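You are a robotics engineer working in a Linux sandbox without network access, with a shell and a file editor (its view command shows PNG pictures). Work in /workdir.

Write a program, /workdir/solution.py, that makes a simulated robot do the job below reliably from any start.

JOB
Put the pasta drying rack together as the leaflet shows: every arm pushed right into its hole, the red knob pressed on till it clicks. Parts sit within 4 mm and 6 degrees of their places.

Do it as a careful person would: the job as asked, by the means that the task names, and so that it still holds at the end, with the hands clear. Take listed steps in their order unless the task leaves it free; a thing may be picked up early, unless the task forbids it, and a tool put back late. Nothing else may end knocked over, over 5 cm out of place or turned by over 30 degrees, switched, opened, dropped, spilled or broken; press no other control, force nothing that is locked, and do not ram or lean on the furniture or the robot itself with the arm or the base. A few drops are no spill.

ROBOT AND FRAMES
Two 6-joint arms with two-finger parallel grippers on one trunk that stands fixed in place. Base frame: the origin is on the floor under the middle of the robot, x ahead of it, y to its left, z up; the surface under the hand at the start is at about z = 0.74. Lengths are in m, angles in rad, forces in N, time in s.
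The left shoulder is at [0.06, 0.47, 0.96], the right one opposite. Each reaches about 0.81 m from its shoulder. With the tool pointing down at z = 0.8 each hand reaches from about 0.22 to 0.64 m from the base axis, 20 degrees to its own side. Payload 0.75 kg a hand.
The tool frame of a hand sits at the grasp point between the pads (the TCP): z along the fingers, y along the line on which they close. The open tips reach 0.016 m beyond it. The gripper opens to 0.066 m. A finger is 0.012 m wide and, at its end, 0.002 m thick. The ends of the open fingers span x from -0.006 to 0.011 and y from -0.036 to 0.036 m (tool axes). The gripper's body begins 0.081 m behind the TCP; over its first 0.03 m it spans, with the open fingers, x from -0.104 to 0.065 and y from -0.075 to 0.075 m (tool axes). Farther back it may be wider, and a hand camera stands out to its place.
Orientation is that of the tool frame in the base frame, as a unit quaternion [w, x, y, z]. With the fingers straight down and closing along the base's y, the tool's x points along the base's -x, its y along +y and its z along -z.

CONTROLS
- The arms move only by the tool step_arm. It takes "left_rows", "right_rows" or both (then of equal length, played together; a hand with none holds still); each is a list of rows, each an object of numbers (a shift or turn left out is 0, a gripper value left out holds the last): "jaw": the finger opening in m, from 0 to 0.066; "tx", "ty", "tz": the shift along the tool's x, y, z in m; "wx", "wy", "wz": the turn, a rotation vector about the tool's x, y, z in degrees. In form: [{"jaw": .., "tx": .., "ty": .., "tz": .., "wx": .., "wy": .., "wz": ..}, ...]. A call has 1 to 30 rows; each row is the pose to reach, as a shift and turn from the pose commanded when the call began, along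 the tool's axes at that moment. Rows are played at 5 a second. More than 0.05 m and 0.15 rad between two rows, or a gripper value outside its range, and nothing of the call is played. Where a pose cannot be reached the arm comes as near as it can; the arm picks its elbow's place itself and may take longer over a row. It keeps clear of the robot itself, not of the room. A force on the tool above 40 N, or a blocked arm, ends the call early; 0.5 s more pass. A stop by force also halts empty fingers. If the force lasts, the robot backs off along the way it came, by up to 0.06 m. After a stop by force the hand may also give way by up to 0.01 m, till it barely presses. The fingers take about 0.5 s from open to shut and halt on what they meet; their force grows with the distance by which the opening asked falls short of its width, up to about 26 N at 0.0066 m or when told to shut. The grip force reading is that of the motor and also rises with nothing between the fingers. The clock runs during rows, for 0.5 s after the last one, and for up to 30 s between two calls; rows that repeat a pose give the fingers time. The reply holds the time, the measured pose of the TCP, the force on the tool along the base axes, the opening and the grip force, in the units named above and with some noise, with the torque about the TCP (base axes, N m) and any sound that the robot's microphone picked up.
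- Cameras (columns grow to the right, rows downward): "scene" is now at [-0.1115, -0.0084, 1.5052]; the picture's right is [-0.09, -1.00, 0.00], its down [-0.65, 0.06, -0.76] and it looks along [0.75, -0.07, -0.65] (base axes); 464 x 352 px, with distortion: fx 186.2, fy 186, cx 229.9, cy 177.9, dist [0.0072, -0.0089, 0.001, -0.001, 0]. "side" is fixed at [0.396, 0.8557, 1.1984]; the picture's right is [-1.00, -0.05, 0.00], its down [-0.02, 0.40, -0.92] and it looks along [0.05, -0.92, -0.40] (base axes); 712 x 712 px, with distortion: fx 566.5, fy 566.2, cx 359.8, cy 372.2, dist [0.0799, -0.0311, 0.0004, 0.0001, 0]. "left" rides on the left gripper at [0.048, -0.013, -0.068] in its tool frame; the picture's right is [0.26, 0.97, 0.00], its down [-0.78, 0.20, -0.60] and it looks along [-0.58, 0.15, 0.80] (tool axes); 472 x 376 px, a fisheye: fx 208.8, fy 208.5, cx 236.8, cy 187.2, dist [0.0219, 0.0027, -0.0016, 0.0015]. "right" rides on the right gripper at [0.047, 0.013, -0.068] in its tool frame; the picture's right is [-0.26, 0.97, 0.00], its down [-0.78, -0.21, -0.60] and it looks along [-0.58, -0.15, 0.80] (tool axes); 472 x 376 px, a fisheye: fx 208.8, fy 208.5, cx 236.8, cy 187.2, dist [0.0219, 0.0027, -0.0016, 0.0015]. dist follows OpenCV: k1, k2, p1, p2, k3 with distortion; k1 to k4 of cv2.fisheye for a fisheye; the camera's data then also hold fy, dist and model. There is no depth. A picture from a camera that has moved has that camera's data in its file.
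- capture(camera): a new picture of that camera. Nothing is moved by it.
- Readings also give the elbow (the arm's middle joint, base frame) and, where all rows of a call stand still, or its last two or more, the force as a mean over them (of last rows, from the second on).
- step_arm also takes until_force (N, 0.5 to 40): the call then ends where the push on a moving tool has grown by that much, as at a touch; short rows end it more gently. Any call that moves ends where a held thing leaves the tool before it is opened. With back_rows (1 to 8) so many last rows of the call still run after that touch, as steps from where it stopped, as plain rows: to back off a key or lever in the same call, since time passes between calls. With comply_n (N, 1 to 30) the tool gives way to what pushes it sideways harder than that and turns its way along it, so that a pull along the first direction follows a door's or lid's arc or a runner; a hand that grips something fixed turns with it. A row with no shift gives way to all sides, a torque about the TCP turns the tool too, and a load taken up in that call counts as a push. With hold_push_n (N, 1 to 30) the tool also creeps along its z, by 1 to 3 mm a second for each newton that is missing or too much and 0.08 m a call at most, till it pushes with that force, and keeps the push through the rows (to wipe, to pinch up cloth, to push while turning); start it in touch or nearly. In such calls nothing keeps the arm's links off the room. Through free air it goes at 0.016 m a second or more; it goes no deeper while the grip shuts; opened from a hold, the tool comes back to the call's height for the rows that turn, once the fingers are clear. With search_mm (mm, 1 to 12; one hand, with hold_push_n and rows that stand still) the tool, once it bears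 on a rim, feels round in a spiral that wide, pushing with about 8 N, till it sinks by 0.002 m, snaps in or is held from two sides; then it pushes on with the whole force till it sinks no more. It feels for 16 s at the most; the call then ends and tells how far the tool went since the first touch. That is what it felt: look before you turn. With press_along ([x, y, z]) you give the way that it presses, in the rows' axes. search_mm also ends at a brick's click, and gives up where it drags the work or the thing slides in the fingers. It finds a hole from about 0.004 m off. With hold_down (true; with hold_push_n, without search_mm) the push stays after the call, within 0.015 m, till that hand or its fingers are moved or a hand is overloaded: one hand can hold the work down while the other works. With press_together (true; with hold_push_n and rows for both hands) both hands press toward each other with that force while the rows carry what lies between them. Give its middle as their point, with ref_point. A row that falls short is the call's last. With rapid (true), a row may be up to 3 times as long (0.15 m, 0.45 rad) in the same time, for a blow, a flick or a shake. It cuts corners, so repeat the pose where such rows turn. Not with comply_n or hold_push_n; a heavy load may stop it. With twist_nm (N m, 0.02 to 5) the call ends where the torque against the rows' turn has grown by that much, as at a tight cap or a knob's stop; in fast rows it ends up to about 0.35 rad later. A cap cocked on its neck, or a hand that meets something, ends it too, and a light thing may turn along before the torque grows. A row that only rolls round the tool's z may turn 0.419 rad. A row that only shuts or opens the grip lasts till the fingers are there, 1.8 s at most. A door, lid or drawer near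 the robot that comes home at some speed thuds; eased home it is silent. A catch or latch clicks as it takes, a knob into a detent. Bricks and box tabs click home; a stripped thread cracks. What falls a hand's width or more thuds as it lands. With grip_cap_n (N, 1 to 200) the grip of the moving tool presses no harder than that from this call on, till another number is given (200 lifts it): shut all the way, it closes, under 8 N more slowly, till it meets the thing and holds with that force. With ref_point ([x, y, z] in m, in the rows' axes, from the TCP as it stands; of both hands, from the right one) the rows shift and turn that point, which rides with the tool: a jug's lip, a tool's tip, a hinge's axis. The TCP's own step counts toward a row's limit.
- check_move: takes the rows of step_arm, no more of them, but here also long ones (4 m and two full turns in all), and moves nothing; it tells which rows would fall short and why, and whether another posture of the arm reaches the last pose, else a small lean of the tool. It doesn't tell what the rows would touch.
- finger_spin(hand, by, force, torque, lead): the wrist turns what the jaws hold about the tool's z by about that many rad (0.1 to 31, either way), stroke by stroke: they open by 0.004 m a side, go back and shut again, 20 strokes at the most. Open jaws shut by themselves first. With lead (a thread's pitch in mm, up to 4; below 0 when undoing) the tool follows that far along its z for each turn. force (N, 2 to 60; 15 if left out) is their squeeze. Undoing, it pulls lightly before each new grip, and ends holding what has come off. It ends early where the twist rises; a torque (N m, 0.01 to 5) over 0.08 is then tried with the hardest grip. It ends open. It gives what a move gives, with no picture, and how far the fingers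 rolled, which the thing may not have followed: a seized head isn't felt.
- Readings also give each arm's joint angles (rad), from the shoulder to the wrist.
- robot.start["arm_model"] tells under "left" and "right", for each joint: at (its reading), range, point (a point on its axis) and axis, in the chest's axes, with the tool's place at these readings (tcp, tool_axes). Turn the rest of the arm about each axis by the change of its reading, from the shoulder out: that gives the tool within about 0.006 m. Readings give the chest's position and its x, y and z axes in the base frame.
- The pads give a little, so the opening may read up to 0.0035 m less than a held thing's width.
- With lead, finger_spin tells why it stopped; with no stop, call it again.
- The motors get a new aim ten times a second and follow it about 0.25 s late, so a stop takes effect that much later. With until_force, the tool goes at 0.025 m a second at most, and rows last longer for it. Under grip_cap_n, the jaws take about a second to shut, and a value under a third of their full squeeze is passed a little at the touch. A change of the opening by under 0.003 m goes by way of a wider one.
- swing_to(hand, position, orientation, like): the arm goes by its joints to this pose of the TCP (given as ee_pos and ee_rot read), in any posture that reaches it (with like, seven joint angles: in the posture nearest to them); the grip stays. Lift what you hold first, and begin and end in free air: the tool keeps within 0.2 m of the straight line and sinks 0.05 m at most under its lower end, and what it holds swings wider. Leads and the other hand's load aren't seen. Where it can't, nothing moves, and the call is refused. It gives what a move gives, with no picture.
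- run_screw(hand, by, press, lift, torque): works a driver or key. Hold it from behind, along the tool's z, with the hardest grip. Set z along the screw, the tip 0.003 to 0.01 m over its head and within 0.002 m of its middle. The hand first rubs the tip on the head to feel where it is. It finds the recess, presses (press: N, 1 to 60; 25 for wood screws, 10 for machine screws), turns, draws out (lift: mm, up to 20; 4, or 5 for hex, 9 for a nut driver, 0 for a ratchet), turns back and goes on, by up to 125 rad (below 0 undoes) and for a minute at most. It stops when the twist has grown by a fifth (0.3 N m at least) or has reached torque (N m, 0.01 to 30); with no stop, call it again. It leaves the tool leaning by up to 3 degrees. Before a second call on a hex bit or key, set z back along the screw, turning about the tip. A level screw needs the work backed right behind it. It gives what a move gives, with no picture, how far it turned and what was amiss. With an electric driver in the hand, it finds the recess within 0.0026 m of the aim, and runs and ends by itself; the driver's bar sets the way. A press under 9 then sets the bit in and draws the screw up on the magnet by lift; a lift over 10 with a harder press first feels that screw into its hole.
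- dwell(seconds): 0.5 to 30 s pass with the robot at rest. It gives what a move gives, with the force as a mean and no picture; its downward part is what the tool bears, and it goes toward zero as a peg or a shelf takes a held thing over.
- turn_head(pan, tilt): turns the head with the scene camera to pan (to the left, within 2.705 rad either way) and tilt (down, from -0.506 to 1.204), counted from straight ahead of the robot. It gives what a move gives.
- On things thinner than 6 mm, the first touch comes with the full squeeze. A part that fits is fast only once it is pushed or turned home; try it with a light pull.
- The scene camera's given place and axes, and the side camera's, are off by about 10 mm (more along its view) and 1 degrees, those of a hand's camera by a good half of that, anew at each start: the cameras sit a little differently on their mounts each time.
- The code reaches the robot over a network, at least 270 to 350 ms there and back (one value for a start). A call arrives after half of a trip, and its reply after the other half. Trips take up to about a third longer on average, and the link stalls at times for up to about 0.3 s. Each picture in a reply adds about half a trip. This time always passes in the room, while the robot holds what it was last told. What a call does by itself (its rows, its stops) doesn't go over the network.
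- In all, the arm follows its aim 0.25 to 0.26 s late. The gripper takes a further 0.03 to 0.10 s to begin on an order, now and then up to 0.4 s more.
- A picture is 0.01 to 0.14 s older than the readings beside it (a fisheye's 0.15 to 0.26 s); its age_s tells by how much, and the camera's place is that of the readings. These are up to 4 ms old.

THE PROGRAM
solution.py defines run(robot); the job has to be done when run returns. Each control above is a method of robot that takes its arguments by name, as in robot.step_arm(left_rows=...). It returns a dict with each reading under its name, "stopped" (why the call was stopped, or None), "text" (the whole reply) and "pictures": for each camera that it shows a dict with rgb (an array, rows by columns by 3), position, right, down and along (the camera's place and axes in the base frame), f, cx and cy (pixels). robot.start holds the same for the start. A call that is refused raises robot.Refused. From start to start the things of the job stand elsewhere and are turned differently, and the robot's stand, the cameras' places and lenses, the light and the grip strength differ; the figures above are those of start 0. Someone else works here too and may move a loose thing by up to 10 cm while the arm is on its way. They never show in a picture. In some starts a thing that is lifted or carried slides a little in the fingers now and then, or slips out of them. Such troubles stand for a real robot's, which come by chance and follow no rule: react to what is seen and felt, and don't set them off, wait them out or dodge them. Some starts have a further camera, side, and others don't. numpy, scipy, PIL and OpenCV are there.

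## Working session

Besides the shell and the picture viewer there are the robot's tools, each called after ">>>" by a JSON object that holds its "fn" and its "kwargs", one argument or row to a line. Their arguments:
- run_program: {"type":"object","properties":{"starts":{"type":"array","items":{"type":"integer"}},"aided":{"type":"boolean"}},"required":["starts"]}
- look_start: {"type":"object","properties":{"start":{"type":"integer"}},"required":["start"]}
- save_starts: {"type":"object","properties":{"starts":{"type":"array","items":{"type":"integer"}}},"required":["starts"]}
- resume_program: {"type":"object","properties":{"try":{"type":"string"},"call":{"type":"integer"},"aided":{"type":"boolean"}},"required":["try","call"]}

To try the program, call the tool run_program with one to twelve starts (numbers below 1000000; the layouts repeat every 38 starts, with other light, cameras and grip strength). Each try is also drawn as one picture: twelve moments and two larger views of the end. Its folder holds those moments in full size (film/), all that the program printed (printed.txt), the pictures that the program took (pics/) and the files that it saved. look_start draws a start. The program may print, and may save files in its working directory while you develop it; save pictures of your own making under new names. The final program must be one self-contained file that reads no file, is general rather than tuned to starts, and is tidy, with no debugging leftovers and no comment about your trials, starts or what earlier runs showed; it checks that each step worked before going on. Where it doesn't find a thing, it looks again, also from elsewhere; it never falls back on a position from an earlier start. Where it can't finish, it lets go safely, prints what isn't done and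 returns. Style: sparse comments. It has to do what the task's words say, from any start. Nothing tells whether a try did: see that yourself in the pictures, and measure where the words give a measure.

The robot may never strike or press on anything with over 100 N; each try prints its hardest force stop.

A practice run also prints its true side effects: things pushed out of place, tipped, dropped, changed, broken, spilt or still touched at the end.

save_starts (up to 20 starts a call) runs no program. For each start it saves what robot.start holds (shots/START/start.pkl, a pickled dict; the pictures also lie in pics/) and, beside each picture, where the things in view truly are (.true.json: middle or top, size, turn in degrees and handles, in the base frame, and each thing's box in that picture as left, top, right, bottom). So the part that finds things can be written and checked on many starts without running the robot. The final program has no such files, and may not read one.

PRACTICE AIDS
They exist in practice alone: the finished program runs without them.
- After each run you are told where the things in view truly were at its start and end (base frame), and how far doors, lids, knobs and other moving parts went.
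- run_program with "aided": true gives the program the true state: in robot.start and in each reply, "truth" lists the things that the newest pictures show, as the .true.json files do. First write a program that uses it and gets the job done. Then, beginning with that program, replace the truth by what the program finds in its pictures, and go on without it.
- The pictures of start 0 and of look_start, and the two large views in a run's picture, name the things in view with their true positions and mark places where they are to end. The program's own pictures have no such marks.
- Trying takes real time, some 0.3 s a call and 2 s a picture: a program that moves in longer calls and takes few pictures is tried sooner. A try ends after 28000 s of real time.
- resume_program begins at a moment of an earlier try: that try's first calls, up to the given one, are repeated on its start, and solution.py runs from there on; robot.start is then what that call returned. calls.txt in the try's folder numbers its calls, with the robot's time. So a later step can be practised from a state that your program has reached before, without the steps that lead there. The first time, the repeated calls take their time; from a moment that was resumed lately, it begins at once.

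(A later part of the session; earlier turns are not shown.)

```bash
cd /workdir && cat src/f_joint.py src/z_run.py
```

```text
# ---------------------------------------------------------------- fitting one part into another

@dataclass(eq=False)
class Part:
    name: str
    shape: object
    lead_shape: object  # what shows of it from the side while it is held
    sunk_shape: object  # and once it is in its hole
    balls: np.ndarray
    width: float
    jaw: float
    tip: np.ndarray  # the end that goes in first, with z pointing the way in
    depth: float
    slant: float  # how far askew it may enter
    slip: tuple  # how far it may shift and turn in the fingers, its axis being z and the jaws' line y


DOWN = turn(X * np.pi)
POST = Part("post", post_shape, post_shape, partial(post_shape, tenon=False), rod(Z * 0.02, Z * 0.228, 0.021),
            2 * POST_R, OPEN, DOWN, TENON_LENGTH, 1.8 * DEG, ([0.008, 0.001, 0.016], [0.02, 0.12, 0.04]))
DOWEL = Part("arm", dowel_shape, held_dowel_shape, partial(dowel_shape, span=(-DOWEL_HALF, 0.043)),
             rod(-Z * 0.069, Z * 0.069, 0.0065), 2 * DOWEL_R, 0.042, frame(Z * DOWEL_HALF), HOLE_DEPTH, 1.4 * DEG,
             ([0.002, 0.001, 0.01], [0.02, 0.05, 0.01]))
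KNOB = Part("knob", knob_shape, knob_shape, partial(knob_shape, peg=False), np.array([[0, 0, 0.027, 0.0185], [0, 0, 0.005, 0.007]]),
            0.035, OPEN, DOWN, PEG_LENGTH, 2.5 * DEG, ([0.005, 0.001, 0.005], [0.15, 0.15, 0.01]))
DITHER = np.array([[0, 0], [0, 0], [1, 0], [-1, 0], [0, 1], [0, -1]]) * 0.0015


def locate(view, shape, T, cov, what, wide=False, wider=None):
    """Fits the shape within cov of T; where that leaves doubt, also within wider."""
    fit = view.search(shape, T, cov) if wide else view.follow(shape, T, cov)
    if wider is not None and fit.share < 0.72:
        other = view.search(shape, T, wider)
        fit = other if other.score > fit.score + 3 else fit
    if fit.share < 0.45 + 0.015 * fit.surprise:
        raise Unseen(f"the {what} wasn't seen where it should be")
    return fit


def in_fingers(T, shift, angle):
    """Covariance of the pose T in the hand, in its own axes, for a part that shifts and turns between the pads."""
    A = adjoint(inv(T) @ frame(PAD, between(Z, T[:3, 2])))
    return A @ spread(shift, angle) @ A.T


def felt(arm, wide=True):
    """Looks how the held part sits in the fingers, where it may have slid or swung."""
    view = arm.look()
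    guess, cov = view.tool @ arm.held, in_fingers(arm.held, *arm.part.slip)
    wider = cov + in_fingers(arm.held, 0, Y * 0.25)
    fit = locate(view, arm.part.shape, guess, cov if wide else cov / 3, "held " + arm.part.name, wide, wider)
    arm.held = inv(view.tool) @ (fit.pose if arm.part is POST else respun(fit.pose, guess))
    return view, fit


class Joint:
    """A held part on its way into a hole of the site, with the other hand looking on from the side."""

    def __init__(self, arm, watcher, shape, site, seen, hole):
        self.arm, self.watcher, self.part = arm, watcher, arm.part
        self.shape, self.seen, self.last, self.hole = shape, seen, seen, hole
        self.target, self.tip = site @ hole, arm.held @ arm.part.tip

    def offset(self):
        """The tip's pose in the hole's frame, by the arm's readings."""
        return inv(self.target) @ self.arm.pose @ self.tip

    def compare(self, view, site, part):
        """The tip's pose in the hole's frame as one picture shows it, and its covariance."""
        tip = part.pose @ self.part.tip
        offset = inv(site.pose @ self.hole) @ tip
        A, B, ray = adjoint(inv(tip) @ site.pose), adjoint(inv(self.part.tip)), np.r_[view.eye(tip), 0, 0, 0]
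        cov = A @ inv(site.info) @ A.T + B @ inv(part.info) @ B.T + np.outer(ray, ray) * (0.003 * norm(ray) / self.part.width) ** 2
        return offset if self.part is POST else respun(offset, np.eye(4)), cov + spread(0.0003, 0.004)

    def covering(self, T):
        return [shell(placed(T, self.part.balls))] + list(finger_hulls(T @ inv(self.arm.held), self.arm.width))

    def side_view(self):
        """The watcher's picture, the site in it, and where the readings put the part."""
        view = self.watcher.look()
        guess = self.seen @ self.hole @ self.offset() @ inv(self.part.tip)
        bare = view.without(self.covering(guess))
        site = locate(bare, self.shape, self.last, spread(0.003, 0.025), "hole", wider=spread(0.012, 0.05))
        self.last = site.pose
        return view, site, guess

    def own_view(self, view, part, offset, cov):
        guess, A = part.pose @ self.part.tip @ inv(offset) @ inv(self.hole), adjoint(self.hole)
        view, swing = view.without(self.covering(part.pose)[:1]), in_fingers(self.arm.held @ self.part.tip, 0, Y * 0.05)
        try:
            site = locate(view, self.shape, guess, A @ (cov + swing + spread(0.002, 0.02)) @ A.T, "hole")
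        except Unseen:
            return []
        offset, cov = self.compare(view, site, part)
        return [(offset, cov + swing)]

    def measure(self, wide=False):
        """Corrects the tip's place from both hands' pictures; tells whether all that should show it did."""
        arm, before = self.arm, self.arm.held
        own = felt(arm, wide) if wide or self.part is not POST else None
        if wide or self.part is KNOB:
            self.tip = arm.held @ inv(before) @ self.tip
        view, site, guess = self.side_view()
        cov = spread(*((0.008, 0.04) if wide else (0.003, 0.025)), self.part.tip[:3, 3])
        cov += in_fingers(arm.held, 0, Y * (0.1 if wide else 0.02))
        view = view if wide else view.without(self.covering(guess)[1:])
        part = locate(view, self.part.lead_shape, guess, cov, self.part.name, wide)
        estimates = [self.compare(view, site, part)]
        if self.part is not POST:
            estimates += self.own_view(*own, *estimates[0])
        self.seen, self.tip = site.pose, inv(arm.pose) @ self.target @ fuse(estimates)
        if self.part is DOWEL:
            # The hand's own camera can't tell how a dowel has swung between the pads.
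            swing = rotvec(between(arm.held[:3, 2], arm.pose[:3, :3].T @ part.pose[:3, 2]))[1]
            arm.held = frame(PAD) @ turn(Y * swing) @ frame(-PAD) @ arm.held
        return len(estimates) > 1 or self.part is POST

    def progress(self):
        """Where the tip is in the hole's frame, and how far the hole has given way."""
        view, site, T = self.side_view()
        if self.part is not DOWEL:
            cov = spread(0.003, 0.025, self.part.tip[:3, 3])
            T = locate(view.without(self.covering(T)[1:]), self.part.sunk_shape, T, cov, self.part.name).pose
        hole = site.pose @ self.hole
        return (inv(hole) @ T @ self.part.tip)[:3, 3], (inv(self.seen @ self.hole) @ hole)[2, 3]

    def stand_off(self, distance):
        """Brings the tip before the hole, coming from behind so that no joint has slack on the way in."""
        self.arm.slide(*[self.target @ frame(-Z * d) @ inv(self.tip) for d in (distance + 0.007, distance)])

    def creep(self, aside, advance):
        x = self.offset()[:3, 3]
        self.arm.nudge(self.target[:3, :3] @ np.r_[0.8 * (aside - x[:2]) * (x[2] < -0.001), advance])

    def push(self, distance):
        n = int(abs(distance) / 0.004) + 1
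        self.arm.nudge(*np.outer(np.arange(1, n + 1) / n, self.target[:3, 2] * distance))

    def back_off(self, distance):
        if self.offset()[2, 3] > -distance:
            self.push(-distance - self.offset()[2, 3])

    def align(self):
        for k in range(6):
            self.stand_off(0.013)
            sure = self.measure()
            x = gap(frame(-Z * 0.013), self.offset())
            if norm(x[:3]) < 0.005 and norm(x[3:]) < self.part.slant * (1 + k / 4) and (sure or k > 2):
                return
        raise Trouble(f"the {self.part.name} wouldn't line up")

    def try_hole(self, aside):
        self.align()
        for _ in range(7):
            x = self.offset()[:3, 3]
            if x[2] > -0.005 and norm(x[:2] - aside) < 0.0007:
                break
            self.creep(aside, np.clip(0.6 * (-0.003 - x[2]), -0.003, 0.004))
        for _ in range(3):
            self.creep(aside, 0.004)
        tip = self.progress()[0]
        if 0.0025 < tip[2] <= 0.006:
            self.push(0.005)
            tip = self.progress()[0]
        return tip[2] if norm(tip[:2]) < 0.007 else 0

    def enter(self):
        """Gets the tip a little way into the hole, and tells how far."""
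        try:
            self.measure(wide=True)
            for aside in DITHER:
                depth = self.try_hole(aside)
                if depth > 0.006:
                    return depth
                self.back_off(0.008)
            raise Trouble(f"the {self.part.name} wouldn't go in")
        except Trouble:
            self.back_off(0.03)
            raise

    def drive(self, depth):
        """Pushes on until the part bottoms."""
        with suppress(Trouble):
            self.push(self.part.depth - depth + 0.002)
            for _ in range(6):
                before, depth = depth, self.progress()[0][2]
                if depth > self.part.depth - 0.002 or depth < before + 0.0005:
                    break
                self.push(0.004)

    def stroke(self, depth):
        """Sends a dowel home with fingers that slide along it: held fast, it would wedge in the loose post."""
        self.arm.grip(0, 1)
        with suppress(Trouble):
            for _ in range(4):
                self.push(max(HOLE_DEPTH + 0.005 - depth, 0.006))
                (_, _, depth), give = self.progress()
                if depth > HOLE_DEPTH + 0.005 or give > 0.012 and depth > 0.015:
                    break
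def run(robot):
    Job(robot).assemble()
```

```bash
cd /workdir && sed -n 1,300p src/g_job.py
```

```text
# ---------------------------------------------------------------- the job

BOARD_TOP, FOOT_TOP = TABLE + BOARD_HEIGHT, TABLE + FOOT_HEIGHT
TRIES = 7
HOME = np.array([0.465, 0])
SEAT = frame(-Z * TENON_LENGTH)
FACING = {"left": 105 * DEG, "right": -105 * DEG}


@dataclass
class Spot:
    """Where a part seems to be, with the free height under the place to grip it."""
    name: str
    pose: np.ndarray
    under: float


def grasps(part, spot):
    """Ways to take the part, as cost, the part's pose, and the tool's pose in the part's frame."""
    standing = spot.pose[2, 2] > 0.9
    if part is DOWEL:
        ends, height, roll, angles = (np.eye(4), DOWN), 0.015, np.pi, (45, 55, 65)
    else:
        height = 0.028 if part is KNOB else 0.2 if standing else 0.15
        ends, roll, angles = (np.eye(4),), 0, (145, 135, 125, 155, 115, 105) if standing else (125, 115, 135, 105)
    for end, (rank, angle) in itertools.product(ends, enumerate(angles)):
        T = spot.pose @ end
        for way in np.arange(24) * 15 * DEG if standing else [heading(-T[2])]:
            G = frame(Z * height) @ turn(Z * way) @ turn(Y * angle * DEG) @ turn(Z * roll)
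            across, _, along = np.abs((T @ G)[2, :3])
            short = max(0.014 - (spot.under - 0.0005 - 0.005 * across) / max(along, 0.3), 0.005 if part is KNOB else 0.003)
            yield 0.1 * rank, T, G @ frame(-PAD - Z * min(short, 0.012))


def entry(part, H, G):
    return [H @ frame(Z * d) @ inv(part.tip) @ G for d in (-0.055 if part is POST else -0.035, 0, part.depth + 0.012)]


def vantage(target, azimuth, elevation, distance):
    """The tool's pose that shows target just clear of the fingertips."""
    R = aim(azimuth, elevation + 19 * DEG)
    return frame(target - distance * aim(azimuth, elevation)[:, 2], R) @ frame([-0.048, 0, 0.068])


class Job(Rig):
    def __init__(self, robot):
        super().__init__(robot)
        self.skew, self.foot, self.rack, self.count = np.zeros(3), None, None, 0
        self.spots, self.tried, self.tries = {}, [], 0

    def holder(self):
        return next((arm for arm in self.arms if arm.part), None)

    def park(self, *arms):
        for arm in sorted(arms or self.arms, key=lambda arm: -arm.pose[2, 3]):
            T = frame(np.array([0.33, -0.44, 1.13]) * arm.flip, aim(0, 55 * DEG))
            if norm(gap(arm.pose, T)[:3]) > 0.03:
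                arm.travel(arm.inverse(T)[0][0, 0])

    def prepare(self):
        for arm in self.arms:
            arm.rise()
        self.park()
        self.call("turn_head", pan=0, tilt=0.85)
        for arm in self.arms:
            arm.grip(OPEN)
            if not arm.calibrate():
                raise Trouble(f"the {arm.side} camera doesn't show its fingers")

    # -------------------------------------------------------- looking

    def register(self):
        """Measures the errors of the joints' readings and of the head camera by looking at the foot from many sides."""
        self.skew, sights = np.zeros(3), []
        self.survey()
        posts = [spot.pose[1, 3] for spot in self.spots[POST][:1]]
        for arm in self.arms[::-1] if posts and posts[0] > self.foot[1, 3] else self.arms:
            for azimuth, elevation, distance in ((0, 55, 0.36), (-45, 50, 0.3), (0, 30, 0.3), (45, 45, 0.3), (20, 70, 0.28)):
                centre = self.foot[:3, 3]
                with suppress(Trouble):
                    self.watch(arm, centre, heading(centre - arm.shoulder) + azimuth * DEG, elevation * DEG, distance)
                    sights.append((arm, arm.q, inv(arm.forward(arm.q)) @ self.see_foot(arm, True)[1]))
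            self.park()
        if min(sum(sight[0] is arm for sight in sights) for arm in self.arms) < 2:
            raise Unseen("the foot wasn't seen often enough")

        def misfit(x):
            foot = frame([x[12], x[13], 0]) @ self.foot @ turn(Z * x[14])
            errors = dict(zip(self.arms, (x[:6], x[6:12])))
            gaps = [gap(foot, arm.forward(q + errors[arm]) @ T) / np.repeat([0.002, 0.012], 3) for arm, q, T in sights]
            return np.concatenate(gaps + [x[:12] / np.tile([0.03, 0.012, 0.015, 0.05, 0.035, 0.035], 2)])

        fit = least_squares(misfit, np.zeros(15), loss="soft_l1", x_scale=0.01)
        if np.abs(fit.fun).max() > 6:
            raise Trouble("the looks at the foot don't agree")
        for arm, error in zip(self.arms, (fit.x[:6], fit.x[6:12])):
            arm.error = arm.error + error
        self.skew += np.r_[fit.x[12:14], 0]

    def survey(self):
        """Finds where everything is, roughly, from the head camera."""
        self.park()
        view = View(self.picture("scene"))
        view.pose = frame(self.skew) @ view.pose
        scene = Overview(view)
        feet = scene.scan("foot", FOOT_STENCIL, stances(FOOT_TOP, 87, 3), 0.4)
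        if not feet:
            raise Unseen("the foot wasn't found")
        self.foot = feet[0][1]
        boards = [T for _, T in scene.scan("board", BOARD_STENCIL, stances(BOARD_TOP, 357, 3), 0.5, 0.17)[:2]]
        rungs = [T for board in boards for T in scene.rungs(board)]
        knobs = scene.scan("knob", KNOB_STENCIL, stances(TABLE + 0.006), 0.35)
        posts = [] if self.rack is not None else scene.scan("wood", POST_STENCIL, stances(TABLE + 0.003), 0.45)
        self.spots = {DOWEL: [Spot(f"arm {k}", T, 0.018) for k, T in enumerate(rungs)],
                      KNOB: [Spot(f"knob {k}", T, 0.028) for k, (_, T) in enumerate(knobs)],
                      POST: [Spot(f"post {k}", T, 0.2) for k, (_, T) in enumerate(posts)]}
        self.slabs = [(self.foot, (FOOT_HALF, FOOT_HALF))] + [(T, (0.155, 0.095)) for T in boards]
        self.bodies = {}
        for part, spots in self.spots.items():
            spots[:] = [] if self.holder() and self.holder().part is part and part is not DOWEL else spots
            wide = part.balls + [0, 0, 0, 0.008 * (part is KNOB)]
            self.bodies.update({spot.name: placed(spot.pose, wide) for spot in spots[:8 if part is DOWEL else 1]})
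            spots.sort(key=self.failures)
        if self.rack is not None:
            shift = np.r_[self.foot[:2, 3] - self.rack[:2, 3], 0]
            self.note_rack(frame(shift) @ self.rack if norm(shift) > 0.02 else self.rack)

    def failures(self, spot):
        return sum(norm(spot.pose[:3, 3] - p) < 0.025 for p in self.tried)

    def correct(self, shift, near, radius):
        """Moves the things round near by the error that a closer look has shown."""
        for name, balls in self.bodies.items():
            if name != "rack" and norm(balls[:, :3].mean(0) - near) < radius:
                self.bodies[name] = balls + np.r_[shift, 0]
        self.slabs = [(frame(shift * (norm(T[:3, 3] - near) < radius)) @ T, half) for T, half in self.slabs]

    def note_rack(self, T):
        self.rack = T
        arms = [placed(H, rod(Z * 0.005, -Z * 0.117, 0.007)) for H in HOLES[:self.count]]
        self.bodies["rack"] = placed(T, np.vstack([POST.balls] + arms))

    def rack_shape(self, eye):
        return rack_shape(eye, self.count)

    def see_rack(self, arm, yaw=0.06):
        view = arm.look()
        T = view.search(self.rack_shape, self.rack, view.doubt(self.rack, 0.01, yaw)).pose
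        fit = locate(view, self.rack_shape, *view.whirl(self.rack_shape, T), "rack")
        self.note_rack(view.upright(fit.pose, FOOT_TOP - TENON_LENGTH))
        return fit.pose

    def see_site(self, arm):
        seen = self.see_rack(arm)
        return self.rack, seen

    def recognise(self, view, part, spot):
        T = spot.pose
        if part is POST:
            T = locate(view, plain_post_shape, T, view.doubt(T, 0.02), "post", True).pose
            return locate(view, post_shape, *view.whirl(post_shape, T), "post").pose
        shape = (lambda eye: dowel_shape(eye, -1)) if part is DOWEL else part.shape
        return respun(locate(view, shape, T, view.doubt(T, 0.012, 0.05), part.name, True).pose, T)

    def watch(self, arm, target, azimuth, elevation, distance, keep_off=NOTHING):
        """Takes the camera as near to the wanted view of target as it can get with room to spare."""
        tilts = [e for e in np.arange(-30, 41, 10) * DEG if e >= 0 or elevation + e > 28 * DEG]
        changes = lattice(np.arange(-60, 61, 10) * DEG, tilts, distance * np.array([0, 0.14, 0.28]))
        poses = [[vantage(target, azimuth + a, elevation + e, distance + d)] for a, e, d in changes]
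        q, ease = (np.concatenate(x) for x in zip(arm.ease(poses, 0), arm.ease(poses, 1)))
        q, cost = q[ease > 0.04, 0], (np.tile(np.abs(changes) @ [1, 1.2, 8], 2) - ease)[ease > 0.04]
        self.bodies["other hand"] = keep_off
        try:
            room = self.room(arm, q, OPEN, ignore=("other arm",)) if len(q) else np.zeros(0)
            if not (room > 0.012).any():
                raise Trouble(f"the {arm.side} hand has nowhere to look from")
            cost += 60 * (0.03 - room).clip(0) + 100 * (room <= 0.012) + 0.04 * np.abs(q - arm.q).sum(1)
        finally:
            del self.bodies["other hand"]
        if arm.elbow_room(q[cost.argmin()]) < 0.04:
            self.park(self.other(arm))
        arm.travel(q[cost.argmin()], OPEN)

    # -------------------------------------------------------- taking and leaving

    def entries(self, arm, part, G, holes):
        """For each way into a hole: its cost, and the postures along it."""
        q, ease = arm.ease([entry(part, H, G) for _, H in holes])
        return np.array([c for c, _ in holes]) - 3 * ease + 0.15 * np.abs(q[:, 1, 3]) + 100 * (ease < 0.04), q

    def plan(self, arm, part, spot, holes):
        """The best grasp that the arm can reach and also bring to a hole: cost, part's pose, grasp, posture before it."""
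        options = list(grasps(part, spot))
        q, ease = arm.ease([[T @ G @ frame(-Z * 0.04), T @ G, frame(Z * 0.05) @ T @ G] for _, T, G in options])
        best = (100, None, None, None)
        for k in np.flatnonzero(ease > 0.04):
            cost, T, G = options[k]
            cost += self.entries(arm, part, G, holes)[0].min() - 3 * ease[k] + 0.15 * abs(q[k, 1, 3])
            if cost < best[0]:
                room = self.room(arm, q[k], part.jaw, ignore=(spot.name, "other arm")).min()
                cost += 60 * max(0.004 - room, 0) + 100 * (room < -0.012)
                best = min(best, (cost, T, G, q[k, 0]), key=lambda option: option[0])
        return best

    def close_on(self, arm, part, shape, T, G):
        """Homes in on the part from a little way off, and grips it."""
        for back in (0.015, 0):
            view = arm.look()
            pose = locate(view, shape, T, view.doubt(T, 0.002), part.name, back > 0).pose
            T = pose if part is POST else respun(pose, T)
            arm.slide(T @ G @ frame(-Z * back))
        arm.settle(T @ G, 0.0015, 3)
        held = inv(arm.pose) @ T
        arm.clasp(part.width, part is KNOB)
        if not -0.006 < arm.width - part.width < 0.003:
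            self.let_go(arm, part)
            raise Trouble(f"the fingers missed the {part.name}")
        return frame(-Y * apply(held, G[:3, 3] * Z)[1]) @ held

    def fetch(self, arm, part, spot, holes):
        self.tried.append(spot.pose[:3, 3])
        cost, T, G, q = self.plan(arm, part, spot, holes)
        above = [arm.trace([T @ G @ frame(-Z * 0.07), frame(Z * up) @ T @ G @ frame(-Z * back)], q)
                 for up, back in ((0.05, 0.1), (0.02, 0.1), (0.02, 0.07))]
        arm.travel(next((path[-1] for path in above if path is not None), q), part.jaw)
        T = self.recognise(arm.look(), part, spot)
        self.correct((T - spot.pose)[:3, 3] * [1, 1, 0], T[:3, 3], 0.25)
        self.bodies[spot.name] = placed(T, part.balls)
        cost, T, G, q = self.plan(arm, part, Spot(spot.name, T, spot.under), holes)
        if cost > 50:
            raise Trouble(f"the {part.name} is out of reach")
        arm.travel(q)
        arm.held = self.close_on(arm, part, (lambda eye: dowel_shape(eye, -1)) if part is DOWEL else part.shape, T, G)
        arm.part, arm.origin = part, arm.pose @ arm.held
        del self.bodies[spot.name]
        self.tried.pop()
        arm.slide(frame(Z * 0.05) @ arm.pose, step=0.006)
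        felt(arm)

    def fetch_any(self, part, holes):
        if not self.spots[part]:
            raise Unseen(f"the {part.name} wasn't found")
        spot = self.spots[part][0]
        cost, arm = min(((self.plan(arm, part, spot, holes)[0], arm) for arm in self.arms), key=lambda option: option[0])
        if cost > 50:
            self.tried.append(spot.pose[:3, 3])
            raise Trouble(f"the {part.name} is out of reach")
        self.fetch(arm, part, spot, holes)
        return arm

    def let_go(self, arm, part):
        arm.slide(arm.pose, free=False)
        arm.part = None
        arm.grip(part.width + 0.007)
        arm.grip(part.jaw)
        arm.slide(arm.pose @ frame(-Z * 0.05))

    def put_back(self, arm):
        T = frame(Z * 0.002) @ arm.origin @ inv(arm.held)
        q, ease = arm.ease([[frame(Z * 0.05) @ T, T]])
        if ease[0] < 0:
            raise Trouble(f"the {arm.part.name} can't be put back")
        arm.travel(q[0, 0])
        arm.settle(frame(Z * 0.02) @ T, 0.002)
        arm.slide(T, step=0.004, free=False)
        self.let_go(arm, arm.part)

    # -------------------------------------------------------- the steps

    def bring(self, arm, holes, see, side, elevation, distance):
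        """Sets up the other hand to watch, then carries the held part to the hole."""
        watcher, part = self.other(arm), arm.part
        seen = site = None
        for _ in range(4):
            options = holes()
            cost, q = self.entries(arm, part, inv(arm.held), options)
            k = cost.argmin()
            if cost[k] > 50:
                raise Stuck(f"the {part.name} can't be brought to its hole like this")
            H = options[k][1]
            if seen is not None and norm(gap(H, before)[:3]) < 0.015 and norm(gap(H, before)[3:]) < 0.3:
                break
            before, hand = H, arm.forward(q[k, 0])
            target = apply(H, -Z * 0.025) + Z * 0.02 if part is DOWEL else H[:3, 3]
            self.watch(watcher, target, heading(hand[:3, 2]) + side * arm.flip[1] * -1, elevation, distance,
                       np.vstack(arm.body(q[k], arm.width, arm.load)))
            site, seen = see(watcher)
        arm.travel(q[k, 0])
        return watcher, site, seen, inv(site) @ H

    def see_foot(self, arm, learn=False):
        view = arm.look()
        fit = locate(view, foot_shape, self.foot, view.doubt(self.foot, 0.02, 0.07), "foot", True)
        foot = view.upright(fit.pose, FOOT_TOP)
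        if learn:
            shift = foot[:3, 3] - self.foot[:3, 3]
            self.skew = self.skew + shift
            self.correct(shift, foot[:3, 3], np.inf)
        self.foot = foot
        return foot, fit.pose
```

```bash
cd /workdir && sed -n 300,560p src/g_job.py
```

```text
        return foot, fit.pose

    def work_place(self):
        """The place for the foot that suits both arms best, with a clear way to it and room to turn."""
        start = self.foot[:3, 3]
        places = lattice(np.arange(0.38, 0.6, 0.01), np.arange(-0.14, 0.15, 0.01), [FOOT_TOP])
        ways = start + (places - start)[:, None] * np.linspace(0.3, 1, 8)[:, None]
        room = {k: norm((np.abs(apply(inv(T), ways)[..., :2]) - half).clip(0), axis=2) for k, (T, half) in enumerate(self.slabs[1:])}
        room.update({name: norm(ways[..., None, :2] - balls[:, :2], axis=3).min(2) - 0.02
                     for name, balls in self.bodies.items() if name != "rack"})
        cost = norm((places[:, :2] - HOME) * [1.5, 1], axis=1)
        cost += 10 * (0.126 - np.min([*room.values(), np.ones(ways.shape[:2])], 0)).clip(0).max(1)
        lasting = [r[:, -1] for name, r in room.items() if not str(name).startswith("post")]
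        return places[np.argmin(cost + 0.5 * (0.17 - np.min([*lasting, np.ones(len(places))], 0)).clip(0))]

    def astray(self):
        return (self.work_place() - self.rack[:3, 3]) * [1, 1, 0]

    def draw_foot(self):
        """Slides the foot, by the fingertips in its socket, to where both hands can work at it."""
        self.survey()
        shift = self.work_place() - self.foot[:3, 3]
        if norm(shift) < 0.04:
            return
        choices = []
        for arm, pitch, swerve in itertools.product(self.arms, (75, 65, 55), (0, -25, 25, -50, 50)):
            R = aim(heading(self.foot[:3, 3] - arm.shoulder) + swerve * DEG, pitch * DEG)
            T = frame(self.foot[:3, 3] - Z * 0.009, R) @ frame([-PAD[0], 0, -0.016])
            q, ease = arm.ease([[frame(s) @ T for s in (Z * 0.06, Z * 0, shift / 2, shift, shift + Z * 0.04)]])
            room = self.room(arm, q[0] - 0.04 * np.eye(6)[1], 0, ignore=("other arm",)).min()
            choices.append((0.01 * (abs(swerve) - pitch) - 2 * ease[0] + 60 * max(0.01 - room, 0) + 100 * (ease[0] < 0.04), arm, T))
        cost, arm, T = min(choices, key=lambda choice: choice[0])
        if cost > 50:
            return
        G = inv(self.foot) @ T
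        arm.travel(arm.inverse(frame(Z * 0.06) @ T)[0][0, 0], OPEN)
        T = self.see_foot(arm)[1] @ G
        arm.grip(0)
        arm.slide(frame(Z * 0.02) @ T)
        arm.settle(frame(Z * 0.018) @ T, 0.002)
        arm.slide(T, step=0.005, free=False)
        arm.slide(frame(shift + unit(shift) * 0.008) @ T, step=0.005, free=False)
        arm.slide(frame(-unit(shift) * 0.003) @ arm.pose, frame(Z * 0.05) @ arm.pose, free=False)
        arm.grip(OPEN)

    def sockets(self):
        """The four ways the post fits the foot; those that face the first hole to a hand cost least."""
        return [(0.4 * min(abs(wrap(heading((self.foot @ Q)[:, 0]) - way)) for way in FACING.values()), self.foot @ Q @ DOWN)
                for Q in QUARTERS]

    def set_post(self):
        self.survey()
        arm = self.holder() or self.fetch_any(POST, self.sockets())
        watcher, site, seen, hole = self.bring(arm, self.sockets, self.see_foot, 100 * DEG, 35 * DEG, 0.165)
        joint = Joint(arm, watcher, foot_shape, site, seen, hole)
        joint.drive(joint.enter())
        self.let_go(arm, POST)
        self.bodies["post"] = placed(site @ hole @ DOWN @ SEAT, POST.balls)
        seat = joint.last @ hole @ DOWN @ SEAT
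        x = gap(seat, locate(watcher.look(), self.rack_shape, seat, spread(0.005, 0.04), "post", True).pose)
        if abs(x[2]) > 0.004 or norm(x[:2]) > 0.007:
            raise Trouble("the post isn't down in the foot")
        self.note_rack(site @ hole @ DOWN @ SEAT)

    def turn_rack(self, angle):
        """Turns the rack by the top of its post, by as much of the angle as one stroke allows, walking it toward its place."""
        options, tracks = [], []
        for share, (rank, pitch), way in itertools.product((1, 0.7, 0.5, 0.3), enumerate((50, 40, 60)), np.arange(24) * 15 * DEG):
            G = turn(Z * way) @ frame([-0.004, 0, 0.231 if self.count > 6 else 0.224], aim(0, pitch * DEG)) @ frame(-PAD)
            stroke = angle * share + np.sign(angle) * 5 * DEG
            track = [self.rack @ turn(Z * a) @ G for a in np.linspace(0, stroke, 9)]
            tracks.append([frame(Z * 0.02) @ track[0] @ frame(-Z * 0.06)] + track + [track[-1] @ frame(-Z * 0.05)])
            options.append((2 * (1 - share) + 0.1 * rank, G, stroke))
        choices = []
        for arm in (arm for arm in self.arms if not arm.part):
            q, ease = arm.ease(tracks)
            choices += [(options[k][0] - 2 * ease[k] + 0.1 * np.abs(q[k, :, 3]).max(), arm, q[k, 0], *options[k][1:])
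                        for k in np.flatnonzero(ease > 0.1)]
        if not choices:
            raise Trouble("the rack is out of reach")
        _, arm, q, G, stroke = min(choices, key=lambda choice: choice[0])
        arm.travel(q, OPEN)
        T = self.see_rack(arm)
        arm.slide(T @ G @ frame(-Z * 0.035))
        self.close_on(arm, POST, self.rack_shape, T, G)
        start, centre, astray = arm.pose, (arm.pose @ inv(G))[:3, 3], self.astray()
        shift = unit(astray) * min(norm(astray), 0.012 * abs(stroke))

        def pose(t, rise):
            return frame(centre + shift * t + Z * rise) @ turn(Z * stroke * t) @ frame(-centre) @ start

        # Rising as it turns, the tenon takes weight off the foot; else the post would slip between the pads.
        rise, eased = 0.002 + min(0.008 * abs(stroke), 0.01), 1 - 3 * DEG / abs(stroke)
        try:
            arm.slide(*[pose(t, 0.002 + (rise - 0.002) * t) for t in np.linspace(0, 1, 25)],
                      *[pose(eased, rise * t) for t in (1, 0.5, 0, 0)], free=False)
        finally:
            made = rotvec(arm.pose @ inv(start))[2]
            self.note_rack(frame(shift * made / stroke) @ self.rack @ turn(Z * np.sign(made) * max(abs(made) - 3 * DEG, 0)))
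            self.let_go(arm, POST)
        self.see_rack(arm, 0.12)

    def needed_turn(self, arm, i):
        """How far to turn the rack so that the arm can work at hole i."""
        G = inv(arm.held) if arm.part else next(grasps(DOWEL, Spot("", frame(R=aim(0, 0)), 1)))[2]
        off = wrap(FACING[arm.side] - heading(-(self.rack @ HOLES[i])[:, 2]))
        angles = np.r_[0, off + np.arange(-40, 41, 5) * DEG]
        ease = arm.ease([entry(DOWEL, self.rack @ turn(Z * a) @ HOLES[i], G) for a in angles])[1]
        if abs(off) < 28 * DEG and ease[0] > 0.1:
            return 0
        near = np.minimum(np.minimum(ease[1:-2], ease[2:-1]), ease[3:])
        angle = angles[2:-1][np.argmax(near - 0.25 * np.abs(angles[2:-1] - off))]
        return angle if abs(angle) > 8 * DEG else 0

    def face(self, arm, i):
        for k in range(10):
            angle = self.needed_turn(arm, i)
            if not angle and (arm.part or k > 4 or norm(self.astray() * [1.5, 1, 0]) < 0.06):
                return
            self.turn_rack(angle or np.pi / 2)
            self.park()
        raise Trouble("the rack wouldn't turn")

    def fetch_dowel(self, i):
        options = []
        for arm in self.arms:
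            angle = self.needed_turn(arm, i)
            holes = [(0, self.rack @ turn(Z * angle) @ HOLES[i])]
            for spot in self.spots[DOWEL]:
                options.append((self.plan(arm, DOWEL, spot, holes)[0] + abs(angle) + 3 * self.failures(spot), arm, spot))
        cost, arm, spot = min(options, key=lambda option: option[0], default=(100, None, None))
        if cost > 50:
            raise Unseen("no arm was found within reach")
        self.face(arm, i)
        self.fetch(arm, DOWEL, spot, [(0, self.rack @ HOLES[i])])
        return arm

    def insert_dowel(self, i):
        arm = self.holder() or self.fetch_dowel(i)
        if abs(arm.held[2, 2]) < np.cos(72 * DEG):
            raise Stuck("the arm has swung in the fingers")
        if self.entries(arm, DOWEL, inv(arm.held), [(0, self.rack @ HOLES[i])])[0][0] > 50 or self.tries > 1:
            self.face(arm, i)
        watcher, site, seen, hole = self.bring(arm, lambda: [(0, self.rack @ HOLES[i])], self.see_site, 80 * DEG, 8 * DEG, 0.15)
        joint = Joint(arm, watcher, partial(rack_shape, count=i), site, seen, hole)
        joint.stroke(joint.enter())
        self.count = i + 1
        self.note_rack(self.rack)
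        self.let_go(arm, DOWEL)

    def gauge(self, arm, i):
        """How deep arm i sits in its hole, and its pose."""
        view = arm.look()
        rack = locate(view, self.rack_shape, self.rack, view.doubt(self.rack, 0.008, 0.06), "rack", True).pose
        H, cov = rack @ HOLES[i], spread([0.0015, 0.0015, 0.002], 0.03, Z * 0.05)
        fit = best_fit(view.refine(DOWEL.sunk_shape, H @ frame(Z * (d - DOWEL_HALF)), cov) for d in np.arange(0.003, 0.034, 0.003))
        if fit.share < 0.45:
            raise Unseen(f"arm {i + 1} wasn't seen in its hole")
        return apply(inv(H) @ fit.pose, Z * DOWEL_HALF)[2], respun(fit.pose, H)

    def seat_dowel(self, i):
        """Measures arm i from where it can be gripped, and strokes it on while it stands proud."""
        T, options = self.rack @ HOLES[i] @ frame(Z * (HOLE_DEPTH - DOWEL_HALF)), []
        for arm, angle in itertools.product(self.arms, (45, 55, 65)):
            G = turn(Y * angle * DEG) @ turn(Z * np.pi) @ frame(-PAD)
            q, ease = arm.ease([[T @ G @ frame(-Z * (0.05 + 0.01 * (self.tries % 3))), T @ G, T @ frame(Z * 0.015) @ G]])
            options.append((norm(q[0, 0] - arm.q) + 100 * (ease[0] < 0.02), arm, G, q[0, 0]))
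        cost, arm, G, q = min(options, key=lambda option: option[0])
        if cost > 50:
            raise Trouble(f"arm {i + 1} is out of reach")
        arm.travel(q, DOWEL.jaw)
        for least in (0.0265, 0.026, 0.0255):
            depth, T = self.gauge(arm, i)
            if depth > least:
                return
            arm.slide(T @ G @ frame(-Z * 0.015))
            arm.settle(T @ G, 0.0015)
            arm.grip(DOWEL.width + 0.007)
            arm.grip(0, 1)
            with suppress(Trouble):
                arm.nudge(*np.outer(np.linspace(0.002, HOLE_DEPTH + 0.012 - depth, 8), T[:3, 2]))
            self.let_go(arm, DOWEL)
        raise Trouble(f"arm {i + 1} wouldn't go right in")

    def set_dowel(self, i):
        self.survey()
        if self.count == i or len(self.spots[DOWEL]) > 7 - i:
            self.count = i
            self.insert_dowel(i)
        self.seat_dowel(i)

    def crowns(self):
        return [(0, self.rack @ frame(Z * POST_LENGTH) @ turn(Z * a) @ DOWN) for a in np.arange(24) * 15 * DEG]

    def set_knob(self):
        self.survey()
        arm = self.holder() or self.fetch_any(KNOB, self.crowns())
        watcher, site, seen, hole = self.bring(arm, self.crowns, self.see_site, 105 * DEG, 15 * DEG, 0.145)
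        joint, snaps = Joint(arm, watcher, self.rack_shape, site, seen, hole), self.snaps
        joint.enter()
        for force in (4, 8, 14, 22):
            if self.snaps == snaps:
                self.call("step_arm", **{arm.side + "_rows": [{}] * 10}, hold_push_n=force, press_along=(-arm.pose[2, :3]).tolist())
        arm.resync()
        if self.snaps == snaps and joint.progress()[0][2] < PEG_LENGTH - 0.003:
            joint.back_off(0.02)
        else:
            self.let_go(arm, KNOB)
        if self.snaps == snaps:
            raise Trouble("the knob didn't click")

    # -------------------------------------------------------- carrying on after trouble

    def withdraw(self, arm):
        """Takes a hand that is close to something a little way up or back, whichever gives more room."""
        poses = [frame(Z * up) @ arm.pose @ frame(-Z * back) for up, back in ((0, 0), (0.03, 0.03), (0, 0.04), (0.04, 0))]
        ways = [(T, arm.trace([T], arm.q)) for T in poses]
        rooms = [(min(self.room(arm, q, arm.width, arm.load)[0], 0.03), T) for T, q in ways if q is not None]
        T = max(rooms, key=lambda option: option[0], default=(0, poses[0]))[1]
        if T is not poses[0]:
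            arm.slide(T)

    def recover(self, trouble):
        for arm in self.arms:
            if arm.part and arm.width < arm.part.width - 0.007:
                arm.part = None
            with suppress(Trouble):
                if not arm.part:
                    arm.grip(max(arm.width, DOWEL.jaw))
                self.withdraw(arm)
        if self.holder() and (isinstance(trouble, Stuck) or self.tries == 3):
            with suppress(Trouble):
                self.put_back(self.holder())

    def attempt(self, step, *arguments):
        for self.tries in range(TRIES):
            try:
                return step(*arguments)
            except Trouble as trouble:
                self.recover(trouble)
                if self.tries == TRIES - 1:
                    raise

    def assemble(self):
        self.attempt(self.prepare)
        self.attempt(self.register)
        self.attempt(self.draw_foot)
        self.attempt(self.set_post)
        for i in range(8):
            self.attempt(self.set_dowel, i)
        self.attempt(self.set_knob)
        self.attempt(self.park)
```

```bash
cd /workdir && cat exp/dev.py exp/full.py exp/short.py; cat tools/dv.py tools/fake.py tools/sub.py tools/nv.py; ls runs | tail -30; ls shots | head -100 | tr '\n' ' '; df -h /workdir
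```

```text
import pickle,time,traceback,sys
np.set_printoptions(precision=4, suppress=True, linewidth=200)
class _Log:
    n=0; f=open('log.pkl','wb')
    def append(s,x): pickle.dump(x,s.f); s.f.flush(); s.n+=1
    def __len__(s): return s.n
SPENT={}; LOG=_Log(); NOTES=[]; DEV=open('dev.txt','w'); T0=time.time(); ROB=[None]; JOB=[None]
def say(*a): print('%4d'%(len(LOG)-1),*a,file=DEV,flush=True)
class Logged:
    def __init__(s,r):
        s._r=r; s.start=r.start; s.Refused=r.Refused; LOG.append(('start',{},r.start)); s.truth=r.start.get('truth') or []; ROB[0]=s; s.known={}; s.watch()
    def watch(s):
        for n in ('rack foot','rack post','top knob'):
            for t in s.thing(n):
                c=np.array(t['centre'])
                if n in s.known and norm(c-s.known[n])>0.02 and c[2]<0.88 and (n!='top knob' or c[2]<.78): say('MOVED',n,s.known[n],c,t['tilt'])
                s.known[n]=c
    def __getattr__(s,n):
        f=getattr(s._r,n)
        def g(**k):
            t0=time.time()
            try: o=f(**k); SPENT[n]=SPENT.get(n,0)+time.time()-t0
            except s.Refused as e: say("REFUSED",n,e); raise
            LOG.append((n,k,o))
            if o.get('pictures') and 'truth' in o: s.truth=o['truth']; s.watch()
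            ex=[l for l in o['text'].split('\n') if not l.startswith(('t:','left_','right_','chest','head','taken','left joints allow','right joints allow','every row','stops so far'))]
            if ex: say('NOTE',n,ex)
            return o
        return g
    def thing(s,n): return [t for t in s.truth if t['name']==n]
def mm(x): return (np.asarray(x)*np.repeat([1000,1/DEG],3)[:len(x)]).round(1)
def tr(n):
    return [(t['centre'],t['yaw'],t['tilt']) for t in ROB[0].thing(n) if n!='drying arm' or t['centre'][2]>.8]
def true_depths():
    r=ROB[0]; p=r.thing('rack post'); f=r.known.get('rack foot')
    if not p or f is None: return None
    c=np.array(p[0]['centre']); out={}
    for t in r.thing('drying arm'):
        d=np.array(t['centre'])
        if d[2]>.83:
            ax=c+(c-f)*[1,1,0]*(d[2]-c[2])/0.105; i=int(round((d[2]-0.8505)/0.01662)); out[i]=round(1000*(0.095-norm((d-ax)[:2])),1)
    return dict(sorted((k,float(v)) for k,v in out.items()))
def hook(cls,name,after=None,before=None):
    f=getattr(cls,name) if cls else globals()[name]
    def g(*a,**k):
        if before: before(*a,**k)
        o=f(*a,**k)
        if after: after(o,*a,**k)
        return o
    setattr(cls,name,g) if cls else globals().__setitem__(name,g)
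_vi=View.__init__
def _init(s,*a,**k): _vi(s,*a,**k); s.call=len(LOG)-1
View.__init__=_init
def keep(view,shape,fit,tag): NOTES.append(dict(call=view.call,tag=tag,share=fit.share,T=fit.pose,cam=view.pose,uv=np.float32(view.project(apply(fit.pose,shape(view.eye(fit.pose))[:,:3])))))
_loc=locate
def locate(view,shape,T,cov,what,wide=False,wider=None):
    fit=view.search(shape,T,cov) if wide else view.follow(shape,T,cov)
    if wider is not None and fit.share<0.72:
        f2=view.search(shape,T,wider)
        if f2.score>fit.score+3: say('   wider',what,'%.2f %.2f'%(fit.share,f2.share),'%.1f %.1f'%(fit.score,f2.score),mm(gap(T,f2.pose)),mm(gap(T,fit.pose))); fit=f2
    keep(view,shape,fit,what); NOTES[-1].update(prior=T,cov=cov,free=np.packbits(view.free>0.5))
    if wide or fit.share<0.6 or fit.surprise>6: say('   see',what,'%.2f %.0f'%(fit.share,fit.surprise),mm(gap(T,fit.pose)))
    class V:
        search=follow=staticmethod(lambda *a:fit)
    return _loc(V,shape,T,cov,what,wide)
hook(Joint,'compare',lambda o,s,v,a,b:say('     cmp %.2f %.2f'%(a.share,b.share),mm(gap(np.eye(4),o[0])),'sd',mm(np.sqrt(np.diag(o[1])))[:5],'read',mm(gap(np.eye(4),s.offset()))[:5]))
hook(Joint,'progress',lambda o,s:say('   progress',mm(np.array([o[0][2],o[1]])),mm(o[0][:2]),'%.0fN'%s.arm.reading('grasp_force'),true_depths() if s.part is DOWEL else tr({POST:'rack post',KNOB:'top knob'}[s.part]),[t[2] for t in tr('rack post')]))
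hook(Joint,'creep',lambda o,s,*a:say('      creep',mm(s.offset()[:3,3])))
hook(Job,'survey',lambda o,s:say('SURVEY t=%d real=%d'%(s.state['t'],time.time()-T0),'foot',s.foot[:2,3],tr('rack foot'),{p.name:len(v) for p,v in s.spots.items()},true_depths()))
hook(Job,'close_on',lambda o,s,arm,part,*a:say('  gripped',arm.side,part.name,arm.width,mm(gap(a[-1],inv(o)))))
hook(Job,'turn_rack',lambda o,s,a:say('  turned',s.rack[:2,3],'%.0f'%(heading(s.rack[:,0])/DEG),tr('rack post'),tr('rack foot')),lambda s,a:say('TURN %.0f'%(a/DEG),'%.0f'%(heading(s.rack[:,0])/DEG),tr('rack post')))
hook(Job,'register',lambda o,s:say('  errors',[(a.error/DEG).round(1) for a in s.arms],s.skew))
hook(Job,'work_place',lambda o,s:say('  place',o[:2],s.foot[:2,3]))
hook(Job,'see_foot',lambda o,s,*a:say('    foot',o[0][:2,3],'%.0f'%(heading(o[0][:,0])/DEG),tr('rack foot')))
_ls=least_squares
def least_squares(*a,**k):
    f=_ls(*a,**k); say('  misfit max %.1f rms %.2f'%(np.abs(f.fun).max(),np.sqrt((f.fun**2).mean()))); return f
def _g(o,s,arm,i): say('  gauge',i,'%.1f'%(1000*o[0]),true_depths())
hook(Job,'gauge',_g)
hook(Job,'put_back',lambda o,s,a:say('PUT BACK'))
hook(Job,'recover',None,lambda s,t:(say('TROUBLE',repr(sys.exc_info()[1]),[(f.name,f.lineno) for f in traceback.extract_tb(sys.exc_info()[2])][1:])))
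def _a(s,step,*a):
    JOB[0]=s; say('STEP',step.__name__,a)
    st={k:v for k,v in s.__dict__.items() if k in KEEP}; st['arms']=[{k:v for k,v in arm.__dict__.items() if k in('command','bias','error','mount','camera_fix')} for arm in s.arms]
    STATES[len(LOG)-1]=pickle.dumps((step.__name__,a,st))
STATES={}; KEEP=('skew','foot','rack','count','tried')
hook(Job,'attempt',None,_a)
def main(r): Job(r).assemble()
def run(robot):
    try: main(Logged(robot))
    except Exception: say(traceback.format_exc()); print('CRASH',repr(sys.exc_info()[1]))
    finally:
        say('END real=%d'%(time.time()-T0),{k:int(v) for k,v in SPENT.items()}); pickle.dump(NOTES,open('notes.pkl','wb')); pickle.dump(STATES,open('states.pkl','wb'))
def main(r):
    j=Job(r); j.attempt(j.prepare); j.attempt(j.register); j.attempt(j.draw_foot); j.attempt(j.set_post)
    for i in range(2): j.attempt(j.set_dowel,i)
import sys,glob,pickle,json,time
sys.path.insert(0,'/workdir/tools')
for f in sorted(glob.glob('/workdir/src/[a-y]_*.py')): exec(compile(open(f).read(),f,'exec'))
np.set_printoptions(precision=4, suppress=True, linewidth=170)
import cam
def q2R(q): return Rotation.from_quat([q[1],q[2],q[3],q[0]]).as_matrix()
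def tool(o,h): return frame(o[h+'_ee_pos'],q2R(o[h+'_ee_rot']))
def load(run):
    f=open((glob.glob(f'/workdir/runs/{run}/log.pkl')+glob.glob(f'/workdir/runs/{run}*/log.pkl'))[0],'rb'); L=[]
    while True:
        try: x=pickle.load(f)
        except Exception: return L
        if isinstance(x,list): return x
        L.append(x)
def shots(L,c):
    last=None
    for i,l in enumerate(L):
        n,o=l[0],l[2]
        if 'left_ee_pos' in o: last=o
        if n=='capture' and c in o['pictures']: yield i,o['pictures'][c],last,o.get('truth')
def draw(v,items,sc=2,gamma=1):
    im=cv2.resize((255*(v.rgb[...,::-1]/255)**gamma*(0.7+0.3*v.free[...,None])).astype(np.uint8),None,fx=sc,fy=sc,interpolation=cv2.INTER_CUBIC)
    for (shape,T),c in zip(items,[(255,0,0),(0,255,0),(255,255,0),(255,0,255),(0,0,255)]*9):
        for u in v.project(apply(T,shape(v.eye(T))[:,:3])): cv2.circle(im,tuple(int(a) for a in np.clip((u+0.5)*sc,-1e4,1e4)),1,c,-1)
    return im
def crop(im,c,half,sc):
    c=np.clip((np.array(c)+.5)*sc,0,[im.shape[1],im.shape[0]]).astype(int); return cv2.copyMakeBorder(im,half,half,half,half,0)[c[1]:c[1]+2*half,c[0]:c[0]+2*half]
def sheet(ims,cols,out='/workdir/tmp/a.png',labels=None):
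    h=max(i.shape[0] for i in ims); w=max(i.shape[1] for i in ims); S=np.zeros(((len(ims)+cols-1)//cols*h,cols*w,3),np.uint8)
    for k,im in enumerate(ims):
        im=im.copy()
        if labels: cv2.putText(im,str(labels[k]),(3,14),0,0.5,(0,255,0),1)
        S[k//cols*h:k//cols*h+im.shape[0],k%cols*w:k%cols*w+im.shape[1]]=im
    cv2.imwrite(out,S)
def bundle(items,mk,g0,gs,iters=6,scale=None,reaches=(2,2)):
    # items: [view,T,cov,prior,arg]; mk(g,arg)->shape ; shared parameters g
    g=np.array(g0,float); gs=np.array(gs,float); n=len(g)
    for it in range(iters):
        Hs=np.diag(gs**-2.); bs=(g0-g)/gs**2; sh=[]
        for I in items:
            v,T,cov,prior,arg=I; f=v.refine(mk(g,arg),T,cov,reaches,prior); I[1]=T=f.pose; sh.append(f.share); eye=v.eye(T)
            E=mk(g,arg)(eye); uv,nr,pol,J=v.linearise(T,E); off,w,seen=v.probe(uv,nr,pol,2); w=w/(1+(off/0.7)**2)**2
            try: Jg=np.stack([((mk(g+np.eye(n)[i]*1e-6,arg)(eye)[:,:3]-E[:,:3])*J[:,:3]).sum(1)/1e-6 for i in range(n)],1)
            except ValueError: continue
            A=np.c_[Jg,J]; H=A.T@(A*w[:,None]); b=A.T@(w*off); H[n:,n:]+=inv(cov)*.5; b[n:]+=inv(cov)*.5@gap(T,prior)
            K=H[:n,n:]@inv(H[n:,n:]); Hs+=H[:n,:n]-K@H[n:,:n]; bs+=b[:n]-K@b[n:]
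        g=g+np.linalg.solve(Hs,bs); print(it,'share %.3f'%np.mean(sh),(g*(1000 if scale is None else np.array(scale))).round(2))
    print('sd',(np.sqrt(np.diag(inv(Hs)))*0.3*(1000 if scale is None else np.array(scale))).round(2))
    return g
def notes(run): return pickle.load(open((glob.glob(f'/workdir/runs/{run}/notes.pkl')+glob.glob(f'/workdir/runs/{run}*/notes.pkl'))[0],'rb'))
def noteview(L,n):
    c=[k for k in L[n['call']][2]['pictures']][0]; v=View(L[n['call']][2]['pictures'][c],n.get('cam'))
    if 'tool' in n:
        v=v.without(finger_hulls(n['tool'],n['width']))
    return v
def commands(L,upto):
    cmd={s:tool(L[0][2],s) for s in ('left','right')}
    for n,k,o in L[:upto+1]:
        if n=='swing_to': cmd[k['hand']]=frame(k['position'],q2R(k['orientation']))
        for s in cmd:
            if n=='step_arm' and s+'_rows' in k:
                x=k[s+'_rows'][-1]; cmd[s]=cmd[s]@twist(np.array([x.get(a,0) for a in ('tx','ty','tz','wx','wy','wz')])*np.repeat([1,DEG],3))
    return cmd
def nview(L,n):
    v=View(list(L[n['call']][2]['pictures'].values())[0],n['cam'])
    if 'free' in n: v.free=np.float32(np.unpackbits(n['free'])[:v.free.size].reshape(v.free.shape))
    return v
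exec(open('/workdir/tools/dv.py').read())
def job_at(run,call):
    """Job with the state saved at the last STEP before call; pictures come from the log at call."""
    L=load(run); S=pickle.load(open(glob.glob(f'/workdir/runs/{run}/states.pkl')[0],'rb'))
    class R: start=[l[2] for l in L[:call+1] if 'left_ee_pos' in l[2]][-1]; Refused=Exception
    j=Job(R()); name,a,st=pickle.loads(S[max(k for k in S if k<=call)])
    for arm,d in zip(j.arms,st.pop('arms')): arm.__dict__.update(d)
    st['tried']=st.pop('empty',st.get('tried')); j.__dict__.update(st); j.park=lambda:None; j.picture=lambda c:L[call][2]['pictures'][c]; j.L=L
    return j
def sub(f,a,b,n=1):
    f='/workdir/'+f; s=open(f).read(); assert s.count(a)>=1,(f,a); assert n==0 or s.count(a)==n,(f,a,s.count(a)); open(f,'w').write(s.replace(a,b))
def cut(f,a,b,new):
    f='/workdir/'+f; s=open(f).read(); i=s.index(a); j=len(s) if b is None else s.index(b,i+1); open(f,'w').write(s[:i]+new+s[j:])
# usage: nv.py RUN call[,call...] [half] [scale] : overlays of notes (fit: green/cyan, prior guess: red)
exec(open('/workdir/tools/dv.py').read())
run=sys.argv[1]; L=load(run); N=notes(run); ims=[]; lab=[]
half=int(sys.argv[3]) if len(sys.argv)>3 else 0; sc=float(sys.argv[4]) if len(sys.argv)>4 else 2
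for c in map(int,sys.argv[2].split(',')):
    pic=list(L[c][2]['pictures'].values())[0]
    im=cv2.resize(pic['rgb'][...,::-1].copy(),None,fx=sc,fy=sc,interpolation=cv2.INTER_CUBIC); ns=[n for n in N if n['call']==c]; cen=[]
    for n,col in zip(ns,[(255,0,0),(0,200,0),(0,0,255),(255,0,255),(255,255,0)]*9):
        for u in n['uv']: cv2.circle(im,tuple(int(a) for a in np.clip((u+0.5)*sc,-1e4,1e4)),1,col,-1)
        cen.append(np.median(n['uv'],0))
    if half: im=crop(im,np.mean(cen,0) if cen else (236,188),half,sc)
    ims.append(im); lab.append('%d %s '%(c,list(L[c][2]['pictures'])[0])+' '.join('%s %.2f'%(n['tag'],n['share']) for n in ns))
sheet(ims,int(sys.argv[5]) if len(sys.argv)>5 else 2,labels=lab)
044_start53
044_start61
045_start39
045_start42
045_start45
045_start61
046_start76
046_start77
046_start78
046_start79
046_start80
046_start81
046_start82
046_start83
046_start84
046_start85
046_start86
046_start87
047_start100
047_start102
047_start103
047_start104
047_start105
047_start106
047_start107
047_start108
047_start109
047_start110
047_start111
047_start113
0 1 10 11 12 13 14 15 16 17 18 19 2 20 21 22 23 24 25 26 27 28 29 3 30 31 32 33 34 35 36 37 38 39 4 5 6 7 8 9 Filesystem      Size  Used Avail Use% Mounted on
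/dev/vda        252G   14G   69G  17% /
```

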